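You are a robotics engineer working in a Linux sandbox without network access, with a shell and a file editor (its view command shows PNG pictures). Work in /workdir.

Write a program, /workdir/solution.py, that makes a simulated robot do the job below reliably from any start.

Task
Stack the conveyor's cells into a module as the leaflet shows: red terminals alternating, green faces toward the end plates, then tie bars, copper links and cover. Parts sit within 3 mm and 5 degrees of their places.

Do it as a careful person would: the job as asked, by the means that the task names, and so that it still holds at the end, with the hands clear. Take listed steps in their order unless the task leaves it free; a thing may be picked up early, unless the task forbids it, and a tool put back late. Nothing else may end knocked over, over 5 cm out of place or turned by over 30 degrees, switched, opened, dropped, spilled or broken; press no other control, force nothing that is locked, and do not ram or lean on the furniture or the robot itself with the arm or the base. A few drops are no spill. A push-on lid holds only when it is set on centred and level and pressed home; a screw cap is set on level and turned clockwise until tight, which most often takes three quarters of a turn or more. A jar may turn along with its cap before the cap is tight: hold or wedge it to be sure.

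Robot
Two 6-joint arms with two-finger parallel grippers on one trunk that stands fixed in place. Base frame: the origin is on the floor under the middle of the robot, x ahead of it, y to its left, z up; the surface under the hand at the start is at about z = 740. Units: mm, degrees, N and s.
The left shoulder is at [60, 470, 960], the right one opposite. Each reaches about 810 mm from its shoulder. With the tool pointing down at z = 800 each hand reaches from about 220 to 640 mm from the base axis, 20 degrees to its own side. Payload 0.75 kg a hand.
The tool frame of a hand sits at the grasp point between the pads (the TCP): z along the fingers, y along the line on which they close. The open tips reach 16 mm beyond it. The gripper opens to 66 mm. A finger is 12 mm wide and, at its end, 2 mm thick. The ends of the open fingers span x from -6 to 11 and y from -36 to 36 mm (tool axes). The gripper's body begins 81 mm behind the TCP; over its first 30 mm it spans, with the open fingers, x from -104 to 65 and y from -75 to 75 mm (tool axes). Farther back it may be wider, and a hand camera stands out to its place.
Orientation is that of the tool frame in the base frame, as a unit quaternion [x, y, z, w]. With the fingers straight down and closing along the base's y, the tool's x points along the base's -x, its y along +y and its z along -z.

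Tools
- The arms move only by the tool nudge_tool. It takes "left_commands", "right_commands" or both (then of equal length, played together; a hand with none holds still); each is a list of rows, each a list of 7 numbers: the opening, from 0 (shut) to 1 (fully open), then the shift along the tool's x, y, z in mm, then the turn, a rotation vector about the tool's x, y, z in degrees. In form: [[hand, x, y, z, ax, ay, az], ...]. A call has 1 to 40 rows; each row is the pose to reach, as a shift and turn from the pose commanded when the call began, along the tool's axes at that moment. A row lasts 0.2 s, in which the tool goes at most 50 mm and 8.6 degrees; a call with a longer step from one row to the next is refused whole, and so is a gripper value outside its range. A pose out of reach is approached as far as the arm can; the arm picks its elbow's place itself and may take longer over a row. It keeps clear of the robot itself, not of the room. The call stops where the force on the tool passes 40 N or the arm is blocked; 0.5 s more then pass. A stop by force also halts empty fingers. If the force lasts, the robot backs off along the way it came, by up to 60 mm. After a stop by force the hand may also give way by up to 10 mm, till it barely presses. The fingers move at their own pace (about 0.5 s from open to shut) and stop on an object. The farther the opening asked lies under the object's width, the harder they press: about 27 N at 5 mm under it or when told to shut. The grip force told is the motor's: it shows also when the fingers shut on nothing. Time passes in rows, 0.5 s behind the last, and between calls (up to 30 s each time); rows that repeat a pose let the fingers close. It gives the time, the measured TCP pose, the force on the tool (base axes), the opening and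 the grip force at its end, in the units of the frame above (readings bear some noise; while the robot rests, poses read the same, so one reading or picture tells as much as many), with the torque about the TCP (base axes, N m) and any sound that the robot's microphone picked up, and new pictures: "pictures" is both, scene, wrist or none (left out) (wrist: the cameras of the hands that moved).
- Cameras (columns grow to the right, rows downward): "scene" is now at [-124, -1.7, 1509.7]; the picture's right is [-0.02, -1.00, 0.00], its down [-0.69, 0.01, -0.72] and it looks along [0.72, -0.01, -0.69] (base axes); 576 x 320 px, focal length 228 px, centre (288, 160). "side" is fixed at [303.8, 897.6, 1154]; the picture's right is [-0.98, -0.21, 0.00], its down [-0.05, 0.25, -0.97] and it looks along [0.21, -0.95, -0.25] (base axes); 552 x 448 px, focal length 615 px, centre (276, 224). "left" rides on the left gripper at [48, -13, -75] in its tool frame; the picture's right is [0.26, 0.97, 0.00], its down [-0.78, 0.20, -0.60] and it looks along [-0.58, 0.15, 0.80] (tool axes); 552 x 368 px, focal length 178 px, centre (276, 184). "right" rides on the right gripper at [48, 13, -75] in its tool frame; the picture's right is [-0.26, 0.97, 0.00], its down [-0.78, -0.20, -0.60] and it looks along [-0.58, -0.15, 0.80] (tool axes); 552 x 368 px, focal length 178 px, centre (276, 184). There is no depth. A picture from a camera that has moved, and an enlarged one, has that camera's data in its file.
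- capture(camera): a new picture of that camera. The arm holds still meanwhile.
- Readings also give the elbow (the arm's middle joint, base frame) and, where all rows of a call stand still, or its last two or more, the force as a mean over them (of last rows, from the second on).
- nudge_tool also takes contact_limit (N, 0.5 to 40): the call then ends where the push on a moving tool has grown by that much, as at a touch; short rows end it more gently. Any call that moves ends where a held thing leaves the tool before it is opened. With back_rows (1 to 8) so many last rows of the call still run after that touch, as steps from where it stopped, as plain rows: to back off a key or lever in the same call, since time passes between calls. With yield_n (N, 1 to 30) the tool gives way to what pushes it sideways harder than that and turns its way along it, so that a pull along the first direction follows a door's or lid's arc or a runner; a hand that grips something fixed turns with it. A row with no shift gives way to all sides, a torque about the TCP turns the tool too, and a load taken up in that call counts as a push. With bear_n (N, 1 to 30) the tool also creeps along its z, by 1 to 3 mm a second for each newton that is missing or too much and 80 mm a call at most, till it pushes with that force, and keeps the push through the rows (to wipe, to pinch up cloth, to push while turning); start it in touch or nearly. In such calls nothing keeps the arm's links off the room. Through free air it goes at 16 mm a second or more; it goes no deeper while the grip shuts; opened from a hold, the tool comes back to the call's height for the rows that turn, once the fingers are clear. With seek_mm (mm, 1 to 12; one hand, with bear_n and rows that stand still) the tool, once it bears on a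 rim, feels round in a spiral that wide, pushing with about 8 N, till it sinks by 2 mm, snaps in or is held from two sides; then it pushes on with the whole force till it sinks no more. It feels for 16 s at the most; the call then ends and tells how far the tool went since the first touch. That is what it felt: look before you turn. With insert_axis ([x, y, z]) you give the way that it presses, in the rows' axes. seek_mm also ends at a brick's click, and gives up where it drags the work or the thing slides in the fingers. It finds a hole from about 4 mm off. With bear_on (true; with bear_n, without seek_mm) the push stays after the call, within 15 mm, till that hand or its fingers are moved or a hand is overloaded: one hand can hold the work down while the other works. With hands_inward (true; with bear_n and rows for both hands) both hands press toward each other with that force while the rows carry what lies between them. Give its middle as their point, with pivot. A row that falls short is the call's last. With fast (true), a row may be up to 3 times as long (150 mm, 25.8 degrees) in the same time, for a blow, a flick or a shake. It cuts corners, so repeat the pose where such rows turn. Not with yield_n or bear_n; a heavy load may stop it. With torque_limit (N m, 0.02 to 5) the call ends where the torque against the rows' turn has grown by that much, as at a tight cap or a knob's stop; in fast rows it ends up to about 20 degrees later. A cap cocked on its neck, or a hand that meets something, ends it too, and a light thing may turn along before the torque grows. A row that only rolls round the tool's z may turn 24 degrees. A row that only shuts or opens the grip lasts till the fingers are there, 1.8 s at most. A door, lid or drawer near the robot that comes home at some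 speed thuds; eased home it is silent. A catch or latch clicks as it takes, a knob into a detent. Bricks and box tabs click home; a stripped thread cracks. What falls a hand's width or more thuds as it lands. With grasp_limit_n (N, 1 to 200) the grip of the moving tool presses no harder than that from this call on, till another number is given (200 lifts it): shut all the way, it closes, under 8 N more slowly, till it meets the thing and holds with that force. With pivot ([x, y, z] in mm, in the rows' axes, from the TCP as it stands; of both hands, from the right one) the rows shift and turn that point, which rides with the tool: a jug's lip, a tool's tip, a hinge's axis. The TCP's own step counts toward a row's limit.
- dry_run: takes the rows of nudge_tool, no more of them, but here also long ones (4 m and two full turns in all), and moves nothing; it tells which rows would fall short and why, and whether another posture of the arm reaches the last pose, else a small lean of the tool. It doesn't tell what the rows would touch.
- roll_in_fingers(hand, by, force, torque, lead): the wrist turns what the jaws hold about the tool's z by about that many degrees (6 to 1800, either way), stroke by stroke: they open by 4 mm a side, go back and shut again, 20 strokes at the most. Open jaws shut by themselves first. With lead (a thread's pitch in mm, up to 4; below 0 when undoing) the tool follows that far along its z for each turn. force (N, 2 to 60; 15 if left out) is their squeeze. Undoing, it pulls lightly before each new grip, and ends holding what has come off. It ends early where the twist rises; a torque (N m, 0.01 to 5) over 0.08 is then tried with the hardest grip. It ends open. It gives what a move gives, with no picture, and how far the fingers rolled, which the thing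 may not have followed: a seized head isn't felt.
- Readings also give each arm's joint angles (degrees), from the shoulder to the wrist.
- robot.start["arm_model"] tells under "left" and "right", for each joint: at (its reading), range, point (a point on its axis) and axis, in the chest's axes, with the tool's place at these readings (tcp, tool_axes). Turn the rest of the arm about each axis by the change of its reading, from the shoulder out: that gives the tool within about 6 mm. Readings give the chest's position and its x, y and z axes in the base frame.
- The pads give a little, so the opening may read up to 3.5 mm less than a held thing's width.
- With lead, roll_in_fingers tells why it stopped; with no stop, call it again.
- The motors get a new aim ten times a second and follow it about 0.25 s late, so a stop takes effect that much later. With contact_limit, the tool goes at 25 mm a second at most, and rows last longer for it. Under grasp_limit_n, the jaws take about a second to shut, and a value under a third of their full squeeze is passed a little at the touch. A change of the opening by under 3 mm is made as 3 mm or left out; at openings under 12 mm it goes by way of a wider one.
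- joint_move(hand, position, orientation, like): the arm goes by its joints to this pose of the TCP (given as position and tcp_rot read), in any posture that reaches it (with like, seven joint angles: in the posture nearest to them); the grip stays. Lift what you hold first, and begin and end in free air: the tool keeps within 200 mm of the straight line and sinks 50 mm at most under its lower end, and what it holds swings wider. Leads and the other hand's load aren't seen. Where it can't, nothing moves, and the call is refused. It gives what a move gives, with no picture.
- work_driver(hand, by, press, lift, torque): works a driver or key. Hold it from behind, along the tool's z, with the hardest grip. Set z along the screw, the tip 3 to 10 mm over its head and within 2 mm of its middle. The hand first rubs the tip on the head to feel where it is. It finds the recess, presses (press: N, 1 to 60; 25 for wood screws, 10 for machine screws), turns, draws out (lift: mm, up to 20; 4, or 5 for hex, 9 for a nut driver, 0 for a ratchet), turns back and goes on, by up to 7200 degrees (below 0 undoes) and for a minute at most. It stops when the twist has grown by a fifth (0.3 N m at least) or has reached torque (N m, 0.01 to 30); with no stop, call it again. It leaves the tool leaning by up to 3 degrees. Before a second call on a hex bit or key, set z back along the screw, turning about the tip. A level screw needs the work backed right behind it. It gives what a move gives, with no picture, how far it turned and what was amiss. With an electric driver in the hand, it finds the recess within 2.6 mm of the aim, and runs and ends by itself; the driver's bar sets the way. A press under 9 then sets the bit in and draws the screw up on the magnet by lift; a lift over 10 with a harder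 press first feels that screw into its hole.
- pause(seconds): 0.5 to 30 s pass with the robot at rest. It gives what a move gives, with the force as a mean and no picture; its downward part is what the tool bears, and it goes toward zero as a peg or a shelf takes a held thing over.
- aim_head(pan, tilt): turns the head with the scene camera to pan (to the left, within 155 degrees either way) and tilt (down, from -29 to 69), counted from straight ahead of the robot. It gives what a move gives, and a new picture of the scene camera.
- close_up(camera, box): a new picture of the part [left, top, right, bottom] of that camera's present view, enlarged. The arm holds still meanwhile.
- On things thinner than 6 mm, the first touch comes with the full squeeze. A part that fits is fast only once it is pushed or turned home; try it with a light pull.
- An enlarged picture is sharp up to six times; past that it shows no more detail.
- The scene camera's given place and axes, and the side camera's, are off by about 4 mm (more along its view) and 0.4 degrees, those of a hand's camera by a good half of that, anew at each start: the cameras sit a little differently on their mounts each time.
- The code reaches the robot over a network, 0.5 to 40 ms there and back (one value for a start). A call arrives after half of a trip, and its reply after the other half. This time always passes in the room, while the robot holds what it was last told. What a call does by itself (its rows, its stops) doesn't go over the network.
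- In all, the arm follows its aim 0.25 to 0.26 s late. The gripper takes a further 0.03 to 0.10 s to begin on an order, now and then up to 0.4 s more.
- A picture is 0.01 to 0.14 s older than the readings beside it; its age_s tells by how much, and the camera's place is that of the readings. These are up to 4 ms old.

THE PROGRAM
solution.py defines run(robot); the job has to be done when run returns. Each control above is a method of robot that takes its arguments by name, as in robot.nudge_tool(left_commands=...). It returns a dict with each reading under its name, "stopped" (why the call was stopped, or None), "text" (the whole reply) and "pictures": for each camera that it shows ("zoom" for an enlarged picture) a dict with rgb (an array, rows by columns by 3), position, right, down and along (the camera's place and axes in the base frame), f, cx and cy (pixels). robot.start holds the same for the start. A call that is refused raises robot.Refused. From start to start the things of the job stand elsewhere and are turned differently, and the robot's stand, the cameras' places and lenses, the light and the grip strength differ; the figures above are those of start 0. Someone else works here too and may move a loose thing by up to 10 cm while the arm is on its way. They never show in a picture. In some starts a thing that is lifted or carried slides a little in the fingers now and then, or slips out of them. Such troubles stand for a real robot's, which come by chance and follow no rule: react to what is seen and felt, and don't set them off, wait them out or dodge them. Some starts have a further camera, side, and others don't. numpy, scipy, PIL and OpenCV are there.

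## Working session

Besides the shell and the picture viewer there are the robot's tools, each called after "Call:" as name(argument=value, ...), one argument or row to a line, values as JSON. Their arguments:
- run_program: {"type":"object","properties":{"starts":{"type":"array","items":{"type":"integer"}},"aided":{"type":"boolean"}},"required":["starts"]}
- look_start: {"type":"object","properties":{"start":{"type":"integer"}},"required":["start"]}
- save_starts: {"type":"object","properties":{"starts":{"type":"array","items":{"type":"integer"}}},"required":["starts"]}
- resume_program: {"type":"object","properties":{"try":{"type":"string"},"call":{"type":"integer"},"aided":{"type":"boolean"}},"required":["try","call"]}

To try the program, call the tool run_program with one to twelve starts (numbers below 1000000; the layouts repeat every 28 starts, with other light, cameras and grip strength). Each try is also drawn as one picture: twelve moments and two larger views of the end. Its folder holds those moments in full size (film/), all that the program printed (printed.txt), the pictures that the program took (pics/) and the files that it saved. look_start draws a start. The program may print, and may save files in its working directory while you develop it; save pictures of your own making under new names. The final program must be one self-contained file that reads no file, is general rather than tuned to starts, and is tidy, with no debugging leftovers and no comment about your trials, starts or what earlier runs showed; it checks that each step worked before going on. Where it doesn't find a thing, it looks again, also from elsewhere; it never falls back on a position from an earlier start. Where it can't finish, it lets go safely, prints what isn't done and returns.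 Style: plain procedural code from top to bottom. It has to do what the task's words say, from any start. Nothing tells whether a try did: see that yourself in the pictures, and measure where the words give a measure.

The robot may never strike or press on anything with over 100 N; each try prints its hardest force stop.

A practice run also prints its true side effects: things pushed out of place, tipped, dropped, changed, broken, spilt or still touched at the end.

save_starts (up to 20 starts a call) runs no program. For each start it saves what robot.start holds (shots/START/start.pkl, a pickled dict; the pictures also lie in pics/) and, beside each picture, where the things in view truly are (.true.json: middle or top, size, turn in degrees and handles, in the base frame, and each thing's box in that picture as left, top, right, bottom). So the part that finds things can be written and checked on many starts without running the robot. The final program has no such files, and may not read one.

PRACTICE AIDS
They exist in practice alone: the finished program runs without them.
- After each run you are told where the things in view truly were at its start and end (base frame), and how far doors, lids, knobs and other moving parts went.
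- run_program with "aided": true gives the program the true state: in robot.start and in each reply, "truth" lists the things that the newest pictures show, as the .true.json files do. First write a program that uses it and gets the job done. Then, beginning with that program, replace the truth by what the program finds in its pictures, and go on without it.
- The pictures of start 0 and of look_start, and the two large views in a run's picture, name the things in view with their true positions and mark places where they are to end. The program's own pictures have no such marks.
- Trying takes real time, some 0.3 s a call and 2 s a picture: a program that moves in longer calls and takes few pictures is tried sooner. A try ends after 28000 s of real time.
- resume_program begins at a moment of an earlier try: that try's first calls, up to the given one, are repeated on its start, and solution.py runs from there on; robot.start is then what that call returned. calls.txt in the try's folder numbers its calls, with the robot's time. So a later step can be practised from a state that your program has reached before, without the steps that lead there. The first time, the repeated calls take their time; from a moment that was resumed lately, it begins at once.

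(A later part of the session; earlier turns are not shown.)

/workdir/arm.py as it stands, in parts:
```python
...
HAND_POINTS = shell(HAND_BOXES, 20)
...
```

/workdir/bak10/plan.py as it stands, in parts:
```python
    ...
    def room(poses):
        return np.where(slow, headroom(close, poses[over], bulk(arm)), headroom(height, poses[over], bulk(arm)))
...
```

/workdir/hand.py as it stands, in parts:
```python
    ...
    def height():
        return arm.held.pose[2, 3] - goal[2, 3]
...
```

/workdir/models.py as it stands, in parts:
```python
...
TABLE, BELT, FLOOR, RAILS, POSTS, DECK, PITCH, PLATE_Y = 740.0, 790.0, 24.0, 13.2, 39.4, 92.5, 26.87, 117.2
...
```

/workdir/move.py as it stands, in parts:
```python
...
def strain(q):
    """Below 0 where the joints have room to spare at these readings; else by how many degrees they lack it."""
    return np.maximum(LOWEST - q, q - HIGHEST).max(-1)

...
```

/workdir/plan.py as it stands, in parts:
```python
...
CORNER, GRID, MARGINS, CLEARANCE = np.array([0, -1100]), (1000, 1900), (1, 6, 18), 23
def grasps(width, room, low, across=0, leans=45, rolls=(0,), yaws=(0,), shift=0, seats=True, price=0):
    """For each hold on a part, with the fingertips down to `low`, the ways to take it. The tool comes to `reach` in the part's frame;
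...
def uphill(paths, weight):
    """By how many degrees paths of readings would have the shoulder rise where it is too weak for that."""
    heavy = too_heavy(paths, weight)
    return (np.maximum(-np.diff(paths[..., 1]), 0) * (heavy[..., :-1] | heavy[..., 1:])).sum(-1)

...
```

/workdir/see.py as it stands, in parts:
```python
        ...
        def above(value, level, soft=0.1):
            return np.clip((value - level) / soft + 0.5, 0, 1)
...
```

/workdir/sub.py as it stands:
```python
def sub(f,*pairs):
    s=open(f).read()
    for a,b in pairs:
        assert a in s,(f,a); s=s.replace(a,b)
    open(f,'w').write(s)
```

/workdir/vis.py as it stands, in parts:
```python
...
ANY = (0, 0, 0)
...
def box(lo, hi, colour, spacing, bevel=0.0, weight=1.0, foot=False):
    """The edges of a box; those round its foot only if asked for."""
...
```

```bash
cd /workdir && sed -n 47p models.py; sed -n 17,21p see.py; sed -n 41p plan.py; sed -n 55,76p plan.py; sed -n 192,198p plan.py; sed -n 20p job.py; cat sub.py
```

```text
    edges = [box(*boxes[0], ANY, 5, 0.3, 0.7, True), box(*boxes[1], ANY, 4, 1, 0.7, True), box(*boxes[2], ANY, 4, 1, 0.7, True), box(*boxes[3], ANY, 2.5, 2, 0.7)]
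                                above((r - b) / top, 0.24) * above(warm, 0.06, 0.06) * above((r - g) / top, 0.08),
                                above((g - r) / top, 0.3) * above(b / g.clip(0.1), 0.75) * above(warm, -0.03),
                                1 - above(top, 0.36, 0.12), above(top, 0.33) * (1 - above(top, 0.72, 0.2)) * pale,
                                above(warm, 0.08) * above(r / g.clip(0.1), 0.65), above((b - r) / top, 0.3) * above(-warm, 0.05), 1 - above(top, 0.84, 0.12)], 2)
        if 'mask' in pic:
equip(PLATE, 4.7, 10, grasps(8, 20, 100, leans=60, rolls=YAWS[:5], yaws=YAWS[:9]), grasps(22, 11.5, 109, 90, 75, seats=False), hinges=[grasps(22, 11.5, 107, 90, 75)])

def headroom(height, poses, points):
    """For each pose, how far the points in its frame stay above a height map."""
    room = np.zeros(len(poses))
    for k in range(0, len(poses), 500):
        x, y, z = (poses[k:k + 500, :3] @ np.c_[points, np.ones(len(points))].T).transpose(1, 0, 2)
        room[k:k + 500] = (z - height[np.clip(x - CORNER[0] + 0.5, 0, GRID[0] - 1).astype(int), np.clip(y - CORNER[1] + 0.5, 0, GRID[1] - 1).astype(int)]).min(1)
    return room

def backed(T, distance):
    """Tool poses drawn back, midway between straight up and along the fingers."""
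    return pose(distance * unit(Z - T[..., :3, 2])) @ T

def trouble(arm, poses, gaps, ground, rise=25):
    """How awkward tool poses, and a rise from them, are for want of reach and room; infinite where they are impossible."""
    worst = np.maximum(strain(reading_for(arm, poses)), strain(reading_for(arm, lifted(poses, rise))))
    cost = np.where(worst < 0, (np.clip(worst + 14, 0, 14) / 11) ** 2, np.inf)
    for gap in set(gaps):
        fingers = finger_points(gap)
        for points, margin, needed, price in (HAND_POINTS, 1, 5, np.inf), (HAND_POINTS, 2, 15, 1), (fingers, 0, -1.5, np.inf), (fingers, 0, 0.3, 4), (fingers, 1, 0.3, 1):
            index = np.flatnonzero((cost < np.inf) & (gaps == gap))
            room = headroom(ground[margin], poses[index], points)
            if bend and clearance(arm, tool(arm, overs[0][[0, -1]]), ground).min() > CLEARANCE - 2:
                overs.append(bent(job, arm, overs[0], ground, weight))
            for over in overs:
                room = clearance(arm, tool(arm, np.vstack([aside, over])), ground).min()
                if room > best[0] + 1 and best[0] < CLEARANCE - 2 and uphill(over, weight) < 1 and np.abs(np.diff(over, axis=0)).max() < 20 and strain(over).max() < 4:
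                    best = room, [up, aside, over, down[::-1]]
        if best[0] > CLEARANCE - 2:
    bars = [slot(BAR, (x, 0, FLOOR + DECK), 90, [16], (0.4, 0.4, 1.2, 0.4, 1, 0.25), (0.6, 0.6, 1.5, 0.6, 1.5, 0.4), holders=(0, 9), half=PLATE_Y) for x in (26, -26)]
def sub(f,*pairs):
    s=open(f).read()
    for a,b in pairs:
        assert a in s,(f,a); s=s.replace(a,b)
    open(f,'w').write(s)
```

```bash
cd /workdir && cat > tmp/t.py <<'EOF'
from sub import sub
sub('models.py',("box(*boxes[1], ANY, 4, 1, 0.7, True), box(*boxes[2], ANY, 4, 1, 0.7, True), box(*boxes[3], ANY, 2.5, 2, 0.7)]","box(*boxes[1], ANY, 4, 1, 0.7, True),\n             box(*boxes[2], ANY, 4, 1, 0.7, True), box(*boxes[3], ANY, 2.5, 2, 0.7)]"))
sub('see.py',("* above(-warm, 0.05), 1 - above(top, 0.84, 0.12)], 2)","* above(-warm, 0.05),\n                                1 - above(top, 0.84, 0.12)], 2)"))
sub('plan.py',("grasps(22, 11.5, 109, 90, 75, seats=False), hinges=[grasps(22, 11.5, 107","grasps(22, 11.5, 109, 90, 75, seats=False),\n      hinges=[grasps(22, 11.5, 107"),
("        room[k:k + 500] = (z - height[np.clip(x - CORNER[0] + 0.5, 0, GRID[0] - 1).astype(int), np.clip(y - CORNER[1] + 0.5, 0, GRID[1] - 1).astype(int)]).min(1)",
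 "        rows, columns = np.clip(x - CORNER[0] + 0.5, 0, GRID[0] - 1).astype(int), np.clip(y - CORNER[1] + 0.5, 0, GRID[1] - 1).astype(int)\n        room[k:k + 500] = (z - height[rows, columns]).min(1)"),
("in (HAND_POINTS, 1, 5, np.inf), (HAND_POINTS, 2, 15, 1), (fingers, 0, -1.5, np.inf), (fingers, 0, 0.3, 4), (fingers, 1, 0.3, 1):",
 "in ((HAND_POINTS, 1, 5, np.inf), (HAND_POINTS, 2, 15, 1),\n                                              (fingers, 0, -1.5, np.inf), (fingers, 0, 0.3, 4), (fingers, 1, 0.3, 1)):"),
("                if room > best[0] + 1 and best[0] < CLEARANCE - 2 and uphill(over, weight) < 1 and np.abs(np.diff(over, axis=0)).max() < 20 and strain(over).max() < 4:",
 "                roomier = room > best[0] + 1 and best[0] < CLEARANCE - 2\n                if roomier and uphill(over, weight) < 1 and np.abs(np.diff(over, axis=0)).max() < 20 and strain(over).max() < 4:"))
sub('job.py',("(0.6, 0.6, 1.5, 0.6, 1.5, 0.4), holders=(0, 9), half=PLATE_Y) for x in (26, -26)]","(0.6, 0.6, 1.5, 0.6, 1.5, 0.4), holders=(0, 9), half=PLATE_Y)\n            for x in (26, -26)]"))
EOF
PYTHONPATH=. python3 tmp/t.py && ./mk -final && python3 lint.py; python3 -c "import solution"; awk 'length>160' solution.py | wc -l; grep -n "rows\b" plan.py | head; mkdir -p bak15 && cp vis.py models.py arm.py see.py move.py plan.py hand.py find.py job.py solution.py bak15/; cat simall.sh; sed -n 520,1100p solution.py
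```

```text
unused ['run']
0
62:        rows, columns = np.clip(x - CORNER[0] + 0.5, 0, GRID[0] - 1).astype(int), np.clip(y - CORNER[1] + 0.5, 0, GRID[1] - 1).astype(int)
63:        room[k:k + 500] = (z - height[rows, columns]).min(1)
#!/bin/sh
# simall.sh "seeds" "starts"
A=""; B=""; n=0
for seed in $1; do for s in ${2:-0 1 4 5 6 7 8 9 10 11 12 13 14 15 16 17 18 19 21 22 23 24 25 26}; do n=$((n+1)); if [ $((n%2)) = 0 ]; then A="$A $s:$seed"; else B="$B $s:$seed"; fi; done; done
python3 sim.py $A > tmp/sA.txt 2>&1 & python3 sim.py $B > tmp/sB.txt 2>&1; wait
cat tmp/sA.txt tmp/sB.txt | sort -t' ' -k2 -V > tmp/sAll.txt
    for score, guess in candidates(pics, kind, level, area, 2 * count + 4, others):
        if any(thing.kind is kind and same(kind, thing.pose, guess) for thing in known):
            continue
        T, share, _ = fit(pics, looks(kind, guess), guess, doubt(pics[0], guess) + spread((4, 4, 0.5), 0.1, 1.5 * (kind.yaws[1] - kind.yaws[0]) ** 0.7), others)
        if share > kind.share:
            results.append(part(kind, upright(T, level), score * share))
    things = []
    for thing in sorted(results, key=lambda thing: -thing.merit):
        if thing.merit > 0.9 * kind.share and not any(same(kind, other.pose, thing.pose) for other in things):
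            things.append(thing)
    return things[:count]

def unexplained(pic, kind, others):
    """A picture with one map: 1 where it shows the skin of a kind, -1 where it doesn't, and 0 where other solids stand."""
    value = 2 * colour_maps(pic)[..., kind.skin].max(2) - 1
    for T, boxes in others:
        for box in boxes:
            cv2.fillConvexPoly(value, cv2.convexHull(project(pic, apply(T, list(product(*box.T)))).clip(-9000, 9000).astype(np.int32)), 0)
    return {**pic, 'maps': value[..., None]}

def coverage(pics, kind, poses):
    """For each pose, the sum of such maps over the faces in view of a kind's first box, counted in its largest faces."""
    (lo, hi), total = kind.boxes[0], 0
    for axis, side in product(range(3), (0, 1)):
        if (axis, side) != (2, 1) or not kind.hinges:
            points = np.array(list(product(*(np.linspace(a, b, 13)[1::2] if k != axis else [(a, b)[side]] for k, (a, b) in enumerate(zip(lo, hi))))))
            points = (poses[:, :3] @ np.c_[points, np.ones(36)].T).transpose(0, 2, 1)
            facing = np.maximum((unit(pics[0]['pose'][:3, 3] - points[:, 0]) * poses[:, :3, axis]).sum(1) * (2 * side - 1), 0)
            values = np.array([colour_at([pic], points, 0, -2) for pic in pics]).max(0)
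            total += facing * np.where(values > -2, values, 0).mean(1) * (hi - lo).min() / (hi - lo)[axis]
    return total

def marking(pics, kind, poses):
    """For each pose, how well the pictures show the marks of a kind on its top, as far as that faces the camera."""
    marks = kind.marks[kind.marks[:, 2] > kind.boxes[0, 1, 2] - 1]
    points = (poses[:, :3] @ np.c_[marks[:, :3], np.ones(len(marks))].T).transpose(0, 2, 1)
    facing = (unit(pics[0]['pose'][:3, 3] - poses[:, :3, 3]) * poses[:, :3, 2]).sum(1)
    return (colour_at(pics, points, marks[:, 3].astype(int)) @ marks[:, 4]) * (facing > 0.15)

# ---- Moving the soft arms, and taking pictures ----

PLAY = np.array([0.17, 0.8, 0.5, 0.2, 0.27, 0.2])
SAG = np.array([0, -1.2, -0.25, 0, -0.15, 0])
JITTER = np.array([0.1, 0.13, 0.2, 0.13, 0.2, 0.13])
GIVE = np.array([0, 0.0095, 0.01, 0.02, 0.02, 0])
SUBSETS = np.array(list(product((0, 1), repeat=6)))[1:]
LOWEST, HIGHEST, LEANS = np.array([-167, -80, 34, -167, 14, -167]), np.array([167, 65, 148, 167, 120, 167]), np.arange(-10, 45, 0.2)
MOUNT = {'left': pose((47.7, -12.6, -74.7), turn((-31.14, -23.95, 72.45))), 'right': pose((47.7, 12.6, -74.8), turn((-25.68, -33.35, 100.83)))}
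ERRORS = np.r_[1, 0.7, 0.7, 2.5, 2, 2.5, 2.5, 2.5, 2.5, 0.25, 0.25, 0.25, 6, 6, 5]

class Mishap(Exception):
    """A step has not gone as planned."""

def need(condition, failure):
    if not condition:
        raise Mishap(failure)

def attempt(step, job, *arguments):
    """Runs a step, and tells whether it went through."""
    try:
        step(job, *arguments)
    except (Mishap, job.robot.Refused, ValueError) as mishap:
        print(f'{step.__name__}: {mishap}')
        return False
    return True

def new_arm(name, picture):
    """`error` holds the offsets of the six joints, of the camera's mount and of the shoulder;
    `offset` is what the last picture of the module added to them."""
    return SimpleNamespace(name=name, error=np.zeros(15), spread=np.diag(ERRORS ** 2), offset=pose(), opening=1.0, aim=None,
                           held=None, grip=None, parked=False, adrift=False, bias=SAG.copy(),
                           lens={'f': picture['f'], 'centre': picture['centre']})

def note(job, reply):
    for arm in job.arms:
        arm.q = joints(arm.name, pose(reply[arm.name + '_position'], Rotation.from_quat(reply[arm.name + '_tcp_rot']).as_matrix()))
        arm.gap = reply[arm.name + '_finger_gap']
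        if arm.held:
            arm.held.pose = tool(arm) @ arm.grip
    job.reply = reply

def tool(arm, q=None, error=None):
    """Where the tool truly is."""
    q, error = arm.q if q is None else q, arm.error if error is None else error
    return arm.offset @ pose(error[12:]) @ chain(arm.name, q + error[:6])

def camera(arm, q=None, error=None):
    error = arm.error if error is None else error
    return tool(arm, q, error) @ moved(MOUNT[arm.name], error[6:12])

def reading_for(arm, T):
    return joints(arm.name, pose(-arm.error[12:]) @ inv(arm.offset) @ T) - arm.error[:6]

def slopes(arm):
    """The tool's step for a degree of each joint."""
    T, *others = tool(arm, arm.q + np.vstack([np.zeros(6), 0.01 * np.eye(6)]))
    return np.array([difference(other, T) / 0.01 for other in others]).T

def strain(q):
    """Below 0 where the joints have room to spare at these readings; else by how many degrees they lack it."""
    return np.maximum(LOWEST - q, q - HIGHEST).max(-1)

def too_heavy(q, weight):
    """Whether the shoulder, which then still holds and lowers the arm, is too weak to raise it at these readings."""
    _, a, b, roll, bend, _ = np.radians(q).T
    elbow = 60 * np.cos(a) + 300 * np.sin(a)
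    wrist = elbow + 300 * np.sin(a + b)
    tip = wrist + 205 * (np.cos(bend) * np.sin(a + b) + np.sin(bend) * np.cos(roll) * np.cos(a + b))
    return (7.85 * elbow + 8.73 * wrist + (2.84 + weight) * tip).T > 11300

def load(arm):
    return arm.held.kind.weight if arm.held else 0

def slipped(arm):
    return arm.held is not None and arm.gap < arm.grasp.width - 5

def adapt(arm, change):
    """Corrects the joints' sag by what a move has shown. More than friction explains means that the commanded pose has drifted."""
    arm.adrift |= (np.abs(arm.bias + change - SAG) > 2 * PLAY).any()
    arm.bias = np.clip(arm.bias + change, SAG - 1.5 * PLAY, SAG + 1.5 * PLAY)

def centres(arm, path):
    """The commands under which the joints rest at the readings of a path, midway in their friction."""
    rise = [chain(arm.name, path + e)[..., 2, 3] - chain(arm.name, path)[..., 2, 3] for e in np.eye(6)]
    return path + arm.bias + load(arm) * GIVE * np.transpose(rise)

def jump(job, arm, q):
    """Goes to the readings q by the joints; this also fixes the pose that the arm is told. Tells whether it went."""
    if arm.adrift:
        arm.bias, arm.adrift = SAG.copy(), False
    T = chain(arm.name, centres(arm, q))
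    try:
        note(job, job.robot.joint_move(hand=arm.name, position=T[:3, 3].tolist(), orientation=Rotation.from_matrix(T[:3, :3]).as_quat().tolist(),
                                       like=np.insert(q, 2, 0).tolist()))
    except job.robot.Refused:
        arm.aim = chain(arm.name, arm.q) if arm.aim is None else arm.aim
        return False
    arm.aim = T
    return True

def send(job, arm, commands):
    """Plays joint commands as rows, adding rows where a step is too long."""
    aims = [arm.aim]
    for T in chain(arm.name, np.array(commands)):
        step = difference(T, aims[-1])
        parts = int(max(np.linalg.norm(step[:3]) / 49, np.linalg.norm(step[3:]) / 8.4)) + 1
        aims += [moved(aims[-1], step * (k + 1) / parts) for k in range(parts)]
    for first in range(1, len(aims), 40):
        steps = [inv(arm.aim) @ T for T in aims[first:first + 40]]
        rows = [np.r_[arm.opening, step[:3, 3], rotvec(step[:3, :3])].tolist() for step in steps]
        note(job, job.robot.nudge_tool(**{arm.name + '_commands': rows}))
        arm.aim = aims[first + len(rows) - 1]
        arm.adrift |= 'out of reach' in job.reply['text']
        if job.reply['stopped']:
            for each in job.arms:
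                each.aim, each.adrift = chain(each.name, each.q), True
        need(not slipped(arm), 'the part has slipped out of the fingers')
        need(not job.reply['stopped'], job.reply['stopped'])

def posture(arm, T, low, high):
    """Readings for a tool pose, leaned about the foot of what is held as far as the reach and the shoulder's bounds demand."""
    pivot = (T @ arm.grip if arm.held else T)[:3, 3]
    q = reading_for(arm, pose(pivot, turn(np.outer(LEANS, unit(np.cross(pivot - shoulder(arm.name), Z))))) @ pose(-pivot) @ T)
    best = q[(np.maximum(strain(q) - 2, 0) + np.abs(np.clip(q[:, 1], low, high) - q[:, 1]) + 0.2 * np.abs(LEANS)).argmin()]
    best[1] = np.clip(best[1], low, high)
    return np.clip(best, LOWEST - 3, HIGHEST + 3)

def through(arm, start, poses, highs):
    """Readings from those at the start through tool poses. At each, the shoulder angle stays under its high if it can."""
    path = [start]
    for T, high in zip(poses, highs):
        low = path[-1][1] if too_heavy(path[-1], load(arm)) else -90
        path.append(posture(arm, T, low, max(low, high)))

def straight(arm, start, T, high):
    A = tool(arm, start)
    step = difference(T, A)
    shares = np.linspace(0, 1, int(np.linalg.norm(step[:3]) / 12) + 2)[1:]
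    return through(arm, start, [moved(A, share * step) for share in shares], [high] * len(shares))

def paced(arm, path, speed):
    """Readings along a path, one for each row, slow at both ends."""
    T = chain(arm.name, path)
    turns = np.linalg.norm(rotvec(T[1:, :3, :3] @ T[:-1, :3, :3].transpose(0, 2, 1)), axis=1)
    rows = np.r_[0, np.cumsum(np.maximum(np.linalg.norm(np.diff(T[:, :3, 3], axis=0), axis=1) / (0.2 * speed), turns / 7.5))]
    count = int(rows[-1] + min(rows[-1], 2) + 0.98)
    pace = np.minimum(np.minimum(np.arange(count), np.arange(count)[::-1]) + 1, 3)
    return np.transpose([np.interp(np.cumsum(pace) / max(pace.sum(), 1) * rows[-1], rows, column) for column in path.T])

def pauses(arm, path):
    """The rows of a path after which the held thing has come a short way, shortest if that is broadside on."""
    feet, ends = tool(arm, path) @ arm.grip, np.c_[arm.held.kind.boxes[0], (1, 1)].T * [[1], [1], [0], [1]]
    steps = (np.linalg.inv(feet[:-1]) @ feet[1:] @ ends - ends)[:, :3] / [[80], [36], [70]]
    return np.flatnonzero(np.diff(np.cumsum(np.linalg.norm(steps, axis=1).max(1)) // 1)) + 1

def follow(job, arm, legs, speed, learn=True, watch=None):
    """Moves along paths of readings, leading each joint by its sag and friction, and lets the joints come to rest.
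    Till the last path, a shoulder that is heavily laden is braced against sinking. At each pause, `watch` gets the readings that are due."""
    rows, before = [paced(arm, leg, speed) for leg in legs], arm.q
    path = np.vstack([*rows, legs[-1][-1]])
    braced = too_heavy(path, load(arm) + 1) & (np.arange(len(path)) < len(path) - len(rows[-1]) - 1) & (load(arm) > 0)
    commands, way, anchor, rest = [], np.zeros(6), arm.q, centres(arm, path)
    for q, centre, brace in zip(path, rest, braced):
        going = np.abs(q - anchor) > 0.12
        way, anchor = np.where(going, np.sign(q - anchor), way), np.where(going, q, anchor)
        if brace:
            way[1] = 0 if going[1] and way[1] > 0 else -2
        commands.append(centre + way * PLAY)
    arm.parked, done = False, 0
    for row in pauses(arm, path) if watch else ():
        send(job, arm, commands[done:row + 1])
        watch(path[row])
        done = row + 1
    send(job, arm, commands[done:] + [commands[-1], rest[-1]])
    if learn:
        adapt(arm, 0.4 * np.clip(path[-1] - arm.q, -1, 1) * (np.abs(path[-1] - before) > 0.6))

def glide(job, arm, *goals, speed=80, learn=True, high=90):
    legs = [[arm.q]]
    for T in goals:
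        legs.append(straight(arm, legs[-1][-1], T, high))
    follow(job, arm, legs[1:], speed, learn)

def hunt(job, arm, T, point, tolerance, tries=10):
    """Brings the tool to T in small steps of few joints, till the miss at `point` is within tolerance along each axis.
    A miss in height is counted along the way on which the shoulder alone would lower the point. Gives the miss in mm."""
    stuck, A = np.zeros(6), lever(point - T[:3, 3])
    drop = A @ slopes(arm)[:, 1]
    A[:2] -= np.outer(drop[:2] / drop[2], A[2])
    A /= np.array(tolerance)[:, None]
    for count in range(tries + 1):
        miss, J = A @ difference(T, tool(arm)), A @ slopes(arm)
        if miss @ miss < 1.5 + 0.2 * count or count == tries:
            return np.linalg.norm((miss * tolerance)[:3])
        steps = np.linalg.pinv(J * SUBSETS[:, None]) @ miss * SUBSETS
        steps /= np.maximum(np.abs(steps).max(1, keepdims=True) / 2, 1)
        cost = ((steps @ J.T - miss) ** 2).sum(1) + SUBSETS @ ((J * JITTER) ** 2).sum(0) + 0.1 * (steps ** 2).sum(1)
        cost[(steps[:, 1] < 0) & too_heavy(arm.q, load(arm)) | (strain(arm.q + steps) > max(4, strain(arm.q)))] = np.inf
        step = steps[cost.argmin()]
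        before, rest = arm.q, centres(arm, arm.q + step)
        command = rest + np.sign(step) * (PLAY + stuck * JITTER)
        send(job, arm, [command, command, rest])
        stuck = np.where(step != 0, (stuck + 0.5) * (np.abs(arm.q - before) < 0.3 * np.abs(step)), stuck)
        adapt(arm, 0.25 * np.clip(before + step - arm.q, -0.6, 0.6))

def set_gap(job, arm, gap):
    arm.opening = gap / 66
    note(job, job.robot.nudge_tool(**{arm.name + '_commands': [[arm.opening, 0, 0, 0, 0, 0, 0]]}))

def close_up(job, name, view, points, margin):
    """An enlarged picture of the part of a camera's view that holds the points."""
    uv = project(view, points)
    lo, hi = np.maximum(uv.min(0) - margin, 0), np.minimum(uv.max(0) + margin, 2 * view['centre'])
    if (hi - lo < 20).any():
        lo, hi = np.zeros(2), 2 * view['centre']
    return as_picture(job.robot.close_up(camera=name, box=np.r_[lo, hi].round().tolist())['pictures']['zoom'])

def wrist_picture(job, arm, points, margin=20):
    """A picture of the points by the hand's camera, with the fingers masked."""
    eye = camera(arm)
    pic = close_up(job, arm.name, {**arm.lens, 'pose': eye}, points, margin)
    slope = np.array([difference(camera(arm, error=arm.error + 0.1 * e), eye) / 0.1 for e in np.eye(15)]).T
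    pic.update(pose=eye, doubt=slope @ arm.spread @ slope.T + spread(1, 0.3))
< truncated lines 275-357 >
...things and the furniture, one for each of MARGINS by which they are widened."""
    blocks = [(T, box) for T, boxes in [(thing.pose, thing.kind.body) for thing in things] + job.furniture for box in boxes]
    blocks = [apply(T, list(product(*box.T))) for T, box in blocks]
    height = np.full(GRID, TABLE, np.float32)
    for corners in sorted(blocks, key=lambda corners: corners[:, 2].max()):
        cv2.fillConvexPoly(height, cv2.convexHull(np.rint(corners[:, :2] - CORNER)[:, ::-1].astype(np.int32)), corners[:, 2].max())
    return [cv2.dilate(height, np.ones((2 * margin + 1,) * 2)) for margin in MARGINS]

def headroom(height, poses, points):
    """For each pose, how far the points in its frame stay above a height map."""
    room = np.zeros(len(poses))
    for k in range(0, len(poses), 500):
        x, y, z = (poses[k:k + 500, :3] @ np.c_[points, np.ones(len(points))].T).transpose(1, 0, 2)
        rows, columns = np.clip(x - CORNER[0] + 0.5, 0, GRID[0] - 1).astype(int), np.clip(y - CORNER[1] + 0.5, 0, GRID[1] - 1).astype(int)
        room[k:k + 500] = (z - height[rows, columns]).min(1)
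    return room

def backed(T, distance):
    """Tool poses drawn back, midway between straight up and along the fingers."""
    return pose(distance * unit(Z - T[..., :3, 2])) @ T

def trouble(arm, poses, gaps, ground, rise=25):
    """How awkward tool poses, and a rise from them, are for want of reach and room; infinite where they are impossible."""
    worst = np.maximum(strain(reading_for(arm, poses)), strain(reading_for(arm, lifted(poses, rise))))
    cost = np.where(worst < 0, (np.clip(worst + 14, 0, 14) / 11) ** 2, np.inf)
    for gap in set(gaps):
        fingers = finger_points(gap)
        for points, margin, needed, price in ((HAND_POINTS, 1, 5, np.inf), (HAND_POINTS, 2, 15, 1),
                                              (fingers, 0, -1.5, np.inf), (fingers, 0, 0.3, 4), (fingers, 1, 0.3, 1)):
            index = np.flatnonzero((cost < np.inf) & (gaps == gap))
            room = headroom(ground[margin], poses[index], points)
            if price == np.inf:
                room = np.minimum(room, headroom(ground[margin], backed(poses[index], 35), points))
            cost[index[room < needed]] += price
    return cost

def exposure(job, points):
    """Above 0 for points near the table's front edge, over which a part that topples may fall."""
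    return np.maximum(job.table[0, 0] + 90 - apply(inv(job.base.pose), points)[..., 0], 0) / 30

def spots(job, thing, ground):
    """Free places where a thing can be set down for a new grip; for want of any, those just beside its own."""
    lo, hi = job.table
    poses = np.array([job.base.pose @ pose((x, y, 0), turn(yaw * Z)) for x in np.arange(-179, hi[0], 20) for y in np.arange(lo[1], hi[1], 30)
                      for yaw in range(0, 360, 30)])
    ends = thing.kind.edges[:, :2].max(0) + 4
    foot = shell([((*-ends, 0), (*ends, 0))], 16)
    local = (inv(job.base.pose) @ poses)[:, :2] @ np.c_[foot, np.ones(len(foot))].T
    on_table, on_floor = ((local.min(2) > lo) & (local.max(2) < hi)).all(1), (np.abs(local - [[0], [15]]).max(2) < (74, 155)).all(1)
    poses = np.concatenate([poses[on_table], lifted(poses[on_floor], FLOOR)])
    poses = poses[headroom(ground[2], poses, foot) > -1]
    if not len(poses):
        poses = pose(turn(np.outer(range(0, 360, 20), Z)) @ (40 * X)) @ upright(thing.pose, TABLE)
        poses = poses[headroom(ground[1], poses, foot) > -1]
    if thing.kind is CELL:
        poses = np.concatenate([poses, job.lanes[headroom(ground[1], job.lanes, foot) > -30]])
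    return poses[np.linalg.norm(poses[:, :2, 3] - thing.pose[:2, 3], axis=1) > 30]

def column(arm, q, low, capped):
    """Readings from q straight up, as far as they go. The shoulder angle stays over `low`; if capped, it does not grow."""
    foot, path = arm.grip if arm.held else pose(), [q]
    for T in lifted(tool(arm, q), np.arange(12, 330, 12)):
        q = posture(arm, T, low, q[1] if capped else 90)
        if np.linalg.norm((tool(arm, q) @ foot - T @ foot)[:3, 3]) > 12 + len(path):
            break
        path.append(q)

def crossing(arm, a, b, timing):
    """A way between two readings on which the tool turns about the vertical, in the part of the way given by `timing`;
    failing that, the plain one by the joints."""
    shares = np.linspace(0, 1, int(np.abs(b - a).max() / 2) + 8)
    plain, shares = a + np.outer(shares, b - a), np.interp(shares, timing, (0, 1))
    T = chain(arm.name, plain)
    change = T[-1, :3, :3] @ T[0, :3, :3].T
    yaw = np.degrees(np.arctan2(change[1, 0] - change[0, 1], change[0, 0] + change[1, 1]))
    for yaw in (yaw, yaw - np.copysign(360, yaw)):
        R = turn(np.outer(shares, yaw * Z)) @ turn(np.outer(shares, rotvec(turn(-yaw * Z) @ change))) @ T[0, :3, :3]
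        path = joints(arm.name, pose(T[:, :3, 3] + 200 * (R - T[:, :3, :3])[:, :, 2], R))
        if np.abs(np.diff(path, axis=0)).max() < 20 and np.abs(path).max() < 171:
            return np.clip(path, LOWEST - 3, HIGHEST + 3)
    return plain

def tucks(arm, q):
    """Ways to swing the tool round the wrist till the shoulder can raise the arm again."""
    T = chain(arm.name, q)
    wrist = apply(T, (0, 0, -200))
    for side in (-1, 1):
        path = joints(arm.name, pose(wrist, turn(np.outer(np.arange(0, 150, 3), side * Z))) @ pose(-wrist) @ T)
        path = path[:np.argmin(too_heavy(path, load(arm) + 1)) + 1]
        if len(path) > 1 and strain(path).max() < 2 and np.abs(np.diff(path, axis=0)).max() < 20:
            yield path

def bulk(arm):
    """Points on the hand and on what it holds."""
    return np.vstack([HAND_POINTS, finger_points(arm.gap)[::2]] + ([apply(arm.grip, shell(arm.held.kind.body, 20))] if arm.held else []))

def corners(arm, poses):
    """Where two opposite corners of the held thing, or of the fingers, lie in plan at tool poses."""
    ends = apply(arm.grip, arm.held.kind.body[0]) if arm.held else np.outer((-30, 30), Y)
    return poses[..., :2, :] @ np.c_[ends, (1, 1)].T

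def apart(a, b):
    return np.linalg.norm(a - b, axis=-2).max(-1)

def clearance(arm, poses, ground, every=1):
    """The headroom of the hand and its load along paths of poses. At their ends, where they are slow, the first of two height maps counts."""
    places, points = corners(arm, poses), bulk(arm)[::every]
    slow = np.minimum(apart(places, places[..., :1, :, :]), apart(places, places[..., -1:, :, :])) < 14
    room = np.zeros(slow.shape)
    room[slow], room[~slow] = headroom(ground[0], poses[slow], points), headroom(ground[1], poses[~slow], points)
    return room

def uphill(paths, weight):
    """By how many degrees paths of readings would have the shoulder rise where it is too weak for that."""
    heavy = too_heavy(paths, weight)
    return (np.maximum(-np.diff(paths[..., 1]), 0) * (heavy[..., :-1] | heavy[..., 1:])).sum(-1)

def bent(job, arm, path, ground, weight):
    """A level path bent sideways and turned on the way, so that it leads round what stands high and keeps off the table's edge.
    The bends are found by sampling."""
    shares, draws = np.linspace(0, 1, 40), np.random.default_rng(3).normal(size=(12, 120, 4, 3))
    T = tool(arm, np.transpose([np.interp(shares, np.linspace(0, 1, len(path)), angles) for angles in path.T]))
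    blend = np.transpose([np.interp(shares, (0, 0.1, 0.35, 0.65, 0.9, 1), knot) for knot in np.eye(6)[1:-1]])
    feet, best = (T @ arm.grip)[:, :3, 3], np.array([np.full((4, 3), size) for size in (-45, 0, 45)])
    for draw in draws:
        bends = np.concatenate([best, best.mean(0) + (best.std(0) + 3) * draw])
        steps = blend @ bends
        poses = pose(feet + steps * (1, 1, 0), turn((steps[..., 2:] * Z).reshape(-1, 3)).reshape(*steps.shape, 3)) @ pose(-feet) @ T
        paths, places = reading_for(arm, poses.reshape(-1, 4, 4)).reshape(len(bends), -1, 6), corners(arm, poses)
        faults = np.maximum(strain(paths) - max(strain(path).max(), -2), 0).sum(1) + np.maximum(np.abs(np.diff(paths, axis=1)) - 12, 0).sum((1, 2))
        costs = np.clip(CLEARANCE - clearance(arm, poses, ground, 4), 0, 30).sum(1) + 10 * faults + 30 * uphill(paths, weight)
        costs += (apart(places[:, 1:], places[:, :-1]) ** 2).sum(1) / 100 + (exposure(job, (poses @ arm.grip)[..., :3, 3]) ** 2).sum(1) / 2
        best = bends[np.argsort(costs)[:12]]
    return paths[costs.argmin()]

def route(job, arm, start, end, ground, weight, timing=(0, 1), bend=False):
    """The lowest way up, level over two height maps and down between two readings: the room that it leaves, and its legs."""
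    heavy = too_heavy(np.array([start, end]), weight)
    low, tuck = start[1] if heavy[0] else -90, heavy[0] and end[1] < start[1] - 1
    columns = [column(arm, start, low, heavy.any()), column(arm, end, -90, heavy[1]) if tuck else column(arm, end, low, heavy.any())]
    heights, best = [np.maximum.accumulate(tool(arm, path)[:, 2, 3]) for path in columns], (-np.inf, None)
    for level in np.arange(min(h[0] for h in heights), max(h[-1] for h in heights) + 20, 20):
        up, down = (path[:np.searchsorted(h, level - 1) + 1] for path, h in zip(columns, heights))
        for aside in tucks(arm, up[-1]) if tuck else [up[-1:]]:
            overs = [crossing(arm, aside[-1], down[-1], timing)]
            if bend and clearance(arm, tool(arm, overs[0][[0, -1]]), ground).min() > CLEARANCE - 2:
                overs.append(bent(job, arm, overs[0], ground, weight))
            for over in overs:
                room = clearance(arm, tool(arm, np.vstack([aside, over])), ground).min()
                roomier = room > best[0] + 1 and best[0] < CLEARANCE - 2
                if roomier and uphill(over, weight) < 1 and np.abs(np.diff(over, axis=0)).max() < 20 and strain(over).max() < 4:
                    best = room, [up, aside, over, down[::-1]]
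        if best[0] > CLEARANCE - 2:
            break
    return best

def route_cost(job, arm, start, end, ground, weight):
    """What a route costs for its want of room and, with a part that can topple, for its length and for how high it has to start."""
    room, legs = route(job, arm, start, end, ground, weight)
    if room < 8:
        return np.inf
    return max(CLEARANCE - 4 - room, 0) + bool(arm.held.kind.hinges) * (len(legs[2]) / 60 + max((tool(arm, legs[2][0]) @ arm.grip)[2, 3] - BELT - 70, 0) / 40)

def stretch(A, B):
    """How far the ends of a cell-sized part go between poses."""
    turned = np.arccos(np.clip((A[..., :3, 0] * B[..., :3, 0]).sum(-1), -1, 1))
    return np.linalg.norm((A - B)[..., :2, 3], axis=-1) + 75 * turned

def dipped(arm, legs, ground):
    """A route let down to the height maps on either side of its highest point, so that what slips has not far to fall:
    the room that it leaves, and its legs."""
    flat, ends = np.vstack(legs), np.cumsum([len(leg) for leg in legs])
    poses, over = tool(arm, flat), slice(ends[0], ends[2])
    levels, places = poses[:, 2, 3], corners(arm, poses)
    run = np.r_[0, np.cumsum(apart(places[1:], places[:-1]))]
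    needed = np.r_[levels[0], np.zeros(len(flat) - 2), levels[-1]]
    needed[over] = levels[over] - clearance(arm, poses[over], ground) + CLEARANCE
    hump = np.minimum(np.maximum.accumulate(needed), np.maximum.accumulate(needed[::-1])[::-1])
    hump = (hump - np.maximum(np.abs(run - run[:, None]) - 10, 0)).max(1)
    crest = np.where(np.arange(len(flat)) <= needed.argmax(), needed.argmax(), -1)
    poses = pose(np.outer(np.minimum(hump - levels, 0), Z)) @ poses
    path = through(arm, flat[0], poses[1:], np.where(too_heavy(flat, load(arm) + 1), flat[:, 1], 90)[crest[1:]])
    sound = np.abs(np.diff(path, axis=0)).max() < 20 and np.abs(path[-1] - flat[-1]).max() < 2
    return clearance(arm, tool(arm, path[over]), ground).min() if sound else -np.inf, np.split(path, ends[:-1])

def hazard(job, arm, room, legs):
    """How risky a laden route is, by its want of room and by how far the load would fall, the more so near the table's edge."""
    feet = (tool(arm, np.vstack([paced(arm, leg, 100) for leg in legs])) @ arm.grip)[:, :3, 3]
    return np.sum((feet[:, 2] - TABLE) * (1 + exposure(job, feet))) / 100 + 5 * max(CLEARANCE - 4 - room, 0)

def slide(arm, start, goal):
    """Readings on which the held thing is drawn to a goal just over what it stands on. Where the shoulder is too weak for that,
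    the thing touches down and so relieves it."""
    A = tool(arm, start)
    step = difference(lifted(goal, 10) @ inv(arm.grip), A)
    return np.array([posture(arm, moved(A, share * step), -90, 90) for share in np.linspace(0, 1, int(np.linalg.norm(step[:3]) / 12) + 3)])

def free_slide(arm, path, level, height):
    """Whether the held thing stays upright on a path, and would meet nothing there that is higher than a lane's rails."""
    poses = tool(arm, path[2:])
    feet = poses @ arm.grip
    return feet[:, 2, 2].min() > 0.997 and headroom(height, pose(np.outer(level + 9 - feet[:, 2, 3], Z)) @ poses, bulk(arm)).min() > 0

def rate(arm, places, holds, gaps, ground, weight, rise=25):
    """For each place and hold: the trouble, the shoulder's angle, and the least angle at which a way from there may end."""
    poses = (places[:, None] @ np.array([hold.hold for hold in holds])).reshape(-1, 4, 4)
    q = reading_for(arm, lifted(poses, 10))
    least = np.where(too_heavy(q, weight), q[:, 1] + 2, -99)
    return np.reshape([trouble(arm, poses, np.tile(gaps, len(places)), ground, rise), q[:, 1], least], (3, len(places), -1))

def cheapest(targets, least):
    """For each hold and each of its least angles, the lowest cost among the rated targets with so large an angle."""
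    costs = []
    for (cost, angle, _), bounds in zip(targets.transpose(2, 0, 1), least.T):
        order = np.argsort(-angle)
        costs.append(np.minimum.accumulate(np.r_[np.inf, cost[order]])[np.searchsorted(-angle[order], -bounds)])
    return np.transpose(costs)

def rising(kind, T):
    """The poses through which a part that leans or lies is tipped back onto its foot."""
    angle = np.degrees(np.arctan2(*T[2, 1:3]))
    foot = T @ inv(tipped(kind, pose(), angle))
    return np.array([tipped(kind, foot, part) for part in np.linspace(angle, 0, 10)])

def swing(stages, hold, slip):
    """The tool's poses for the stages of a rising thing, which meanwhile turns between the pads by `slip` degrees."""
    touch = apply(hold, (0, 0, 12))
    return stages @ pose(touch, turn(np.outer(np.linspace(0, slip, len(stages)), X))) @ pose(-touch) @ hold

def plan_rise(job, thing):
    """The easiest way to stand a toppled thing up again, as a leg of a plan."""
    stages, best, ground = rising(thing.kind, thing.pose), SimpleNamespace(cost=np.inf), relief(job, apart_from(job.things, thing))
    crowded = headroom(ground[0], stages[-1:], shell(thing.kind.body, 12))[0] < -30
    for arm, way, slip in product(job.arms, thing.kind.hinges, range(-60, 61, 15)):
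```

Call:
run_program(
  starts=[170,171,172,173,174,175,176,177,178,179,180,181],
)

```text
start 170: the program ran to its end; ended at 1653 s after 1110 calls; force stops 0; side effects: none; picture: runs/051_start170/film.png
truly, at the start (base frame, mm): green-faced short cell middle [333.0, 17.0, 842.0], turned -180.0 degrees; short cell middle [405.0, 17.0, 842.0], turned -180.0 degrees; short cell middle [477.0, 17.0, 842.0], turned -180.0 degrees; short cell middle [549.0, 17.0, 842.0], turned -180.0 degrees; short cell middle [333.0, 183.0, 842.0], turned -180.0 degrees; short cell middle [405.0, 183.0, 842.0], turned -180.0 degrees; short cell middle [549.0, 183.0, 842.0], turned -180.0 degrees; green-faced short cell middle [477.0, 183.0, 842.0], turned -180.0 degrees; eared end plate middle [598.0, -389.0, 802.0], turned 0.0 degrees; tie bar middle [407.0, -607.0, 745.0], turned -93.0 degrees; eared end plate middle [656.0, -202.0, 802.0], turned -22.0 degrees; tie bar middle [464.0, -617.0, 745.0], turned -88.0 degrees; copper link middle [288.0, -340.0, 745.0], turned -76.0 degrees; copper link middle [362.0, -591.0, 745.0], turned -97.0 degrees; copper link middle [290.0, -795.0, 745.0], turned 111.0 degrees; copper link middle [311.0, -553.0, 745.0], turned 80.0 degrees
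truly, at the end (base frame, mm): green-faced short cell middle [454.0, -385.0, 816.0], turned -90.0 degrees; short cell middle [454.0, -330.0, 816.0], turned -90.0 degrees; short cell middle [453.0, -277.0, 816.0], turned -90.0 degrees; short cell middle [452.0, -223.0, 816.0], turned -90.0 degrees; short cell middle [453.0, -358.0, 816.0], turned 90.0 degrees; short cell middle [454.0, -303.0, 816.0], turned 90.0 degrees; short cell middle [453.0, -250.0, 816.0], turned 90.0 degrees; green-faced short cell middle [453.0, -196.0, 816.0], turned 90.0 degrees; eared end plate middle [454.0, -173.0, 826.0], turned -90.0 degrees; tie bar middle [480.0, -289.0, 861.0], turned -90.0 degrees; eared end plate middle [454.0, -407.0, 826.0], turned -90.0 degrees; tie bar middle [429.0, -289.0, 861.0], turned -90.0 degrees; copper link middle [509.0, -210.0, 864.0], turned -92.0 degrees; copper link middle [510.0, -371.0, 864.0], turned -89.0 degrees; copper link middle [398.0, -344.0, 864.0], turned 88.0 degrees; copper link middle [509.0, -263.0, 864.0], turned 91.0 degrees
view_from: the viewpoint is out of reach
Part 1 of 20 is in its place: end plate.
Part 2 of 20 is in its place: cell.
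Part 3 of 20 is in its place: cell.
Part 4 of 20 is in its place: cell.
Part 5 of 20 is in its place: cell.
Part 6 of 20 is in its place: cell.
Part 7 of 20 is in its place: cell.
Part 8 of 20 is in its place: cell.
Part 9 of 20 is in its place: cell.
Part 10 of 20 is in its place: end plate.
Part 11 of 20 is in its place: tie bar.
Part 12 of 20 is in its place: tie bar.
Part 13 of 20 is in its place: copper link.
Part 14 of 20 is in its place: copper link.
Part 15 of 20 is in its place: copper link.
Part 16 of 20 is in its place: copper link.
Part 17 of 20 is in its place: copper link.
Part 18 of 20 is in its place: copper link.
Part 19 of 20 is in its place: copper link.
carry: the cover is no longer there
Part 20 of 20 is in its place: cover.

start 171: the program ran to its end; ended at 1764 s after 1187 calls; force stops 0; side effects: none; picture: runs/051_start171/film.png
truly, at the start (base frame, mm): green-faced short cell middle [333.0, 67.0, 842.0], turned -180.0 degrees; short cell middle [405.0, 67.0, 842.0], turned -180.0 degrees; short cell middle [477.0, 67.0, 842.0], turned -180.0 degrees; short cell middle [549.0, 67.0, 842.0], turned -180.0 degrees; short cell middle [333.0, 233.0, 842.0], turned -180.0 degrees; short cell middle [405.0, 233.0, 842.0], turned -180.0 degrees; short cell middle [549.0, 233.0, 842.0], turned -180.0 degrees; green-faced short cell middle [477.0, 233.0, 842.0], turned -180.0 degrees; eared end plate middle [610.0, -333.0, 802.0], turned 2.0 degrees; tie bar middle [400.0, -555.0, 745.0], turned -90.0 degrees; eared end plate middle [672.0, -174.0, 802.0], turned 12.0 degrees; tie bar middle [458.0, -549.0, 745.0], turned -87.0 degrees; copper link middle [290.0, -400.0, 745.0], turned -9.0 degrees; copper link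 middle [372.0, -741.0, 745.0], turned 119.0 degrees; copper link middle [347.0, -540.0, 745.0], turned 73.0 degrees; copper link middle [294.0, -700.0, 745.0], turned -56.0 degrees
truly, at the end (base frame, mm): green-faced short cell middle [454.0, -334.0, 816.0], turned -90.0 degrees; short cell middle [454.0, -281.0, 816.0], turned -90.0 degrees; short cell middle [454.0, -227.0, 816.0], turned -90.0 degrees; short cell middle [454.0, -201.0, 816.0], turned 90.0 degrees; short cell middle [453.0, -307.0, 816.0], turned 90.0 degrees; short cell middle [453.0, -254.0, 816.0], turned 90.0 degrees; short cell middle [452.0, -174.0, 816.0], turned -90.0 degrees; green-faced short cell middle [454.0, -147.0, 816.0], turned 89.0 degrees; eared end plate middle [454.0, -357.0, 826.0], turned 90.0 degrees; tie bar middle [478.0, -241.0, 861.0], turned -90.0 degrees; eared end plate middle [452.0, -123.0, 826.0], turned 90.0 degrees; tie bar middle [427.0, -241.0, 861.0], turned -90.0 degrees; copper link middle [510.0, -215.0, 864.0], turned -92.0 degrees; copper link middle [398.0, -293.0, 864.0], turned 89.0 degrees; copper link middle [509.0, -268.0, 864.0], turned 92.0 degrees; copper link middle [397.0, -240.0, 864.0], turned -92.0 degrees
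view_from: the viewpoint is out of reach
view_from: the viewpoint is out of reach
Part 1 of 20 is in its place: end plate.
carry: the part has slipped out of the fingers
Part 2 of 20 is in its place: cell.
Part 3 of 20 is in its place: cell.
Part 4 of 20 is in its place: cell.
Part 5 of 20 is in its place: cell.
Part 6 of 20 is in its place: cell.
Part 7 of 20 is in its place: cell.
Part 8 of 20 is in its place: cell.
Part 9 of 20 is in its place: cell.
Part 10 of 20 is in its place: end plate.
Part 11 of 20 is in its place: tie bar.
Part 12 of 20 is in its place: tie bar.
Part 13 of 20 is in its place: copper link.
Part 14 of 20 is in its place: copper link.
Part 15 of 20 is in its place: copper link.
Part 16 of 20 is in its place: copper link.
Part 17 of 20 is in its place: copper link.
Part 18 of 20 is in its place: copper link.
Part 19 of 20 is in its place: copper link.
Part 20 of 20 is in its place: cover.

start 172: the program ran to its end; ended at 1648 s after 1064 calls; force stops 0; side effects: none; picture: runs/051_start172/film.png
truly, at the start (base frame, mm): green-faced short cell middle [333.0, 267.0, 842.0], turned -180.0 degrees; short cell middle [405.0, 267.0, 842.0], turned -180.0 degrees; short cell middle [477.0, 267.0, 842.0], turned -180.0 degrees; short cell middle [549.0, 267.0, 842.0], turned -180.0 degrees; short cell middle [333.0, 433.0, 842.0], turned -180.0 degrees; short cell middle [405.0, 433.0, 842.0], turned -180.0 degrees; short cell middle [549.0, 433.0, 842.0], turned -180.0 degrees; green-faced short cell middle [477.0, 433.0, 842.0], turned -180.0 degrees; eared end plate middle [664.0, -132.0, 802.0], turned 8.0 degrees; tie bar middle [404.0, -341.0, 745.0], turned -85.0 degrees; eared end plate middle [643.0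, 83.0, 802.0], turned -4.0 degrees; tie bar middle [473.0, -335.0, 745.0], turned -82.0 degrees; copper link middle [287.0, -246.0, 745.0], turned 93.0 degrees; copper link middle [318.0, -388.0, 745.0], turned -42.0 degrees; copper link middle [408.0, -579.0, 745.0], turned -176.0 degrees; copper link middle [296.0, -50.0, 745.0], turned -77.0 degrees
truly, at the end (base frame, mm): green-faced short cell middle [453.0, -134.0, 816.0], turned -90.0 degrees; short cell middle [452.0, -108.0, 816.0], turned 90.0 degrees; short cell middle [453.0, -81.0, 816.0], turned -90.0 degrees; short cell middle [453.0, -54.0, 816.0], turned 90.0 degrees; short cell middle [453.0, -27.0, 816.0], turned -90.0 degrees; short cell middle [453.0, -1.0, 816.0], turned 90.0 degrees; short cell middle [453.0, 27.0, 816.0], turned -89.0 degrees; green-faced short cell middle [453.0, 53.0, 816.0], turned 91.0 degrees; eared end plate middle [453.0, 77.0, 826.0], turned 90.0 degrees; tie bar middle [479.0, -40.0, 861.0], turned 90.0 degrees; eared end plate middle [454.0, -156.0, 826.0], turned -90.0 degrees; tie bar middle [427.0, -40.0, 861.0], turned 90.0 degrees; copper link middle [509.0, -67.0, 864.0], turned -91.0 degrees; copper link middle [509.0, -120.0, 864.0], turned -89.0 degrees; copper link middle [397.0, -94.0, 864.0], turned -89.0 degrees; copper link middle [509.0, -14.0, 864.0], turned -90.0 degrees
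carry: the part has slipped out of the fingers
Part 1 of 20 is in its place: end plate.
Part 2 of 20 is in its place: cell.
Part 3 of 20 is in its place: cell.
Part 4 of 20 is in its place: cell.
Part 5 of 20 is in its place: cell.
carry: the cell hangs too low
Part 6 of 20 is in its place: cell.
Part 7 of 20 is in its place: cell.
Part 8 of 20 is in its place: cell.
Part 9 of 20 is in its place: cell.
Part 10 of 20 is in its place: end plate.
Part 11 of 20 is in its place: tie bar.
Part 12 of 20 is in its place: tie bar.
Part 13 of 20 is in its place: copper link.
Part 14 of 20 is in its place: copper link.
Part 15 of 20 is in its place: copper link.
Part 16 of 20 is in its place: copper link.
Part 17 of 20 is in its place: copper link.
Part 18 of 20 is in its place: copper link.
Part 19 of 20 is in its place: copper link.
carry: the part has slipped out of the fingers
Part 20 of 20 is in its place: cover.

start 173: the program ran to its end; ended at 1921 s after 1232 calls; force stops 0; side effects: none; picture: runs/051_start173/film.png
truly, at the start (base frame, mm): green-faced short cell middle [333.0, 67.0, 842.0], turned -180.0 degrees; short cell middle [405.0, 67.0, 842.0], turned -180.0 degrees; short cell middle [477.0, 67.0, 842.0], turned -180.0 degrees; short cell middle [549.0, 67.0, 842.0], turned -180.0 degrees; short cell middle [333.0, 233.0, 842.0], turned -180.0 degrees; short cell middle [405.0, 233.0, 842.0], turned -180.0 degrees; short cell middle [549.0, 233.0, 842.0], turned -180.0 degrees; green-faced short cell middle [477.0, 233.0, 842.0], turned -180.0 degrees; eared end plate middle [661.0, -292.0, 802.0], turned -11.0 degrees; tie bar middle [388.0, -544.0, 745.0], turned -92.0 degrees; eared end plate middle [598.0, -120.0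, 802.0], turned -2.0 degrees; tie bar middle [430.0, -648.0, 745.0], turned -91.0 degrees; copper link middle [582.0, -260.0, 745.0], turned 63.0 degrees; copper link middle [444.0, -451.0, 745.0], turned -113.0 degrees; copper link middle [316.0, -762.0, 745.0], turned -42.0 degrees; copper link middle [302.0, -521.0, 745.0], turned -81.0 degrees
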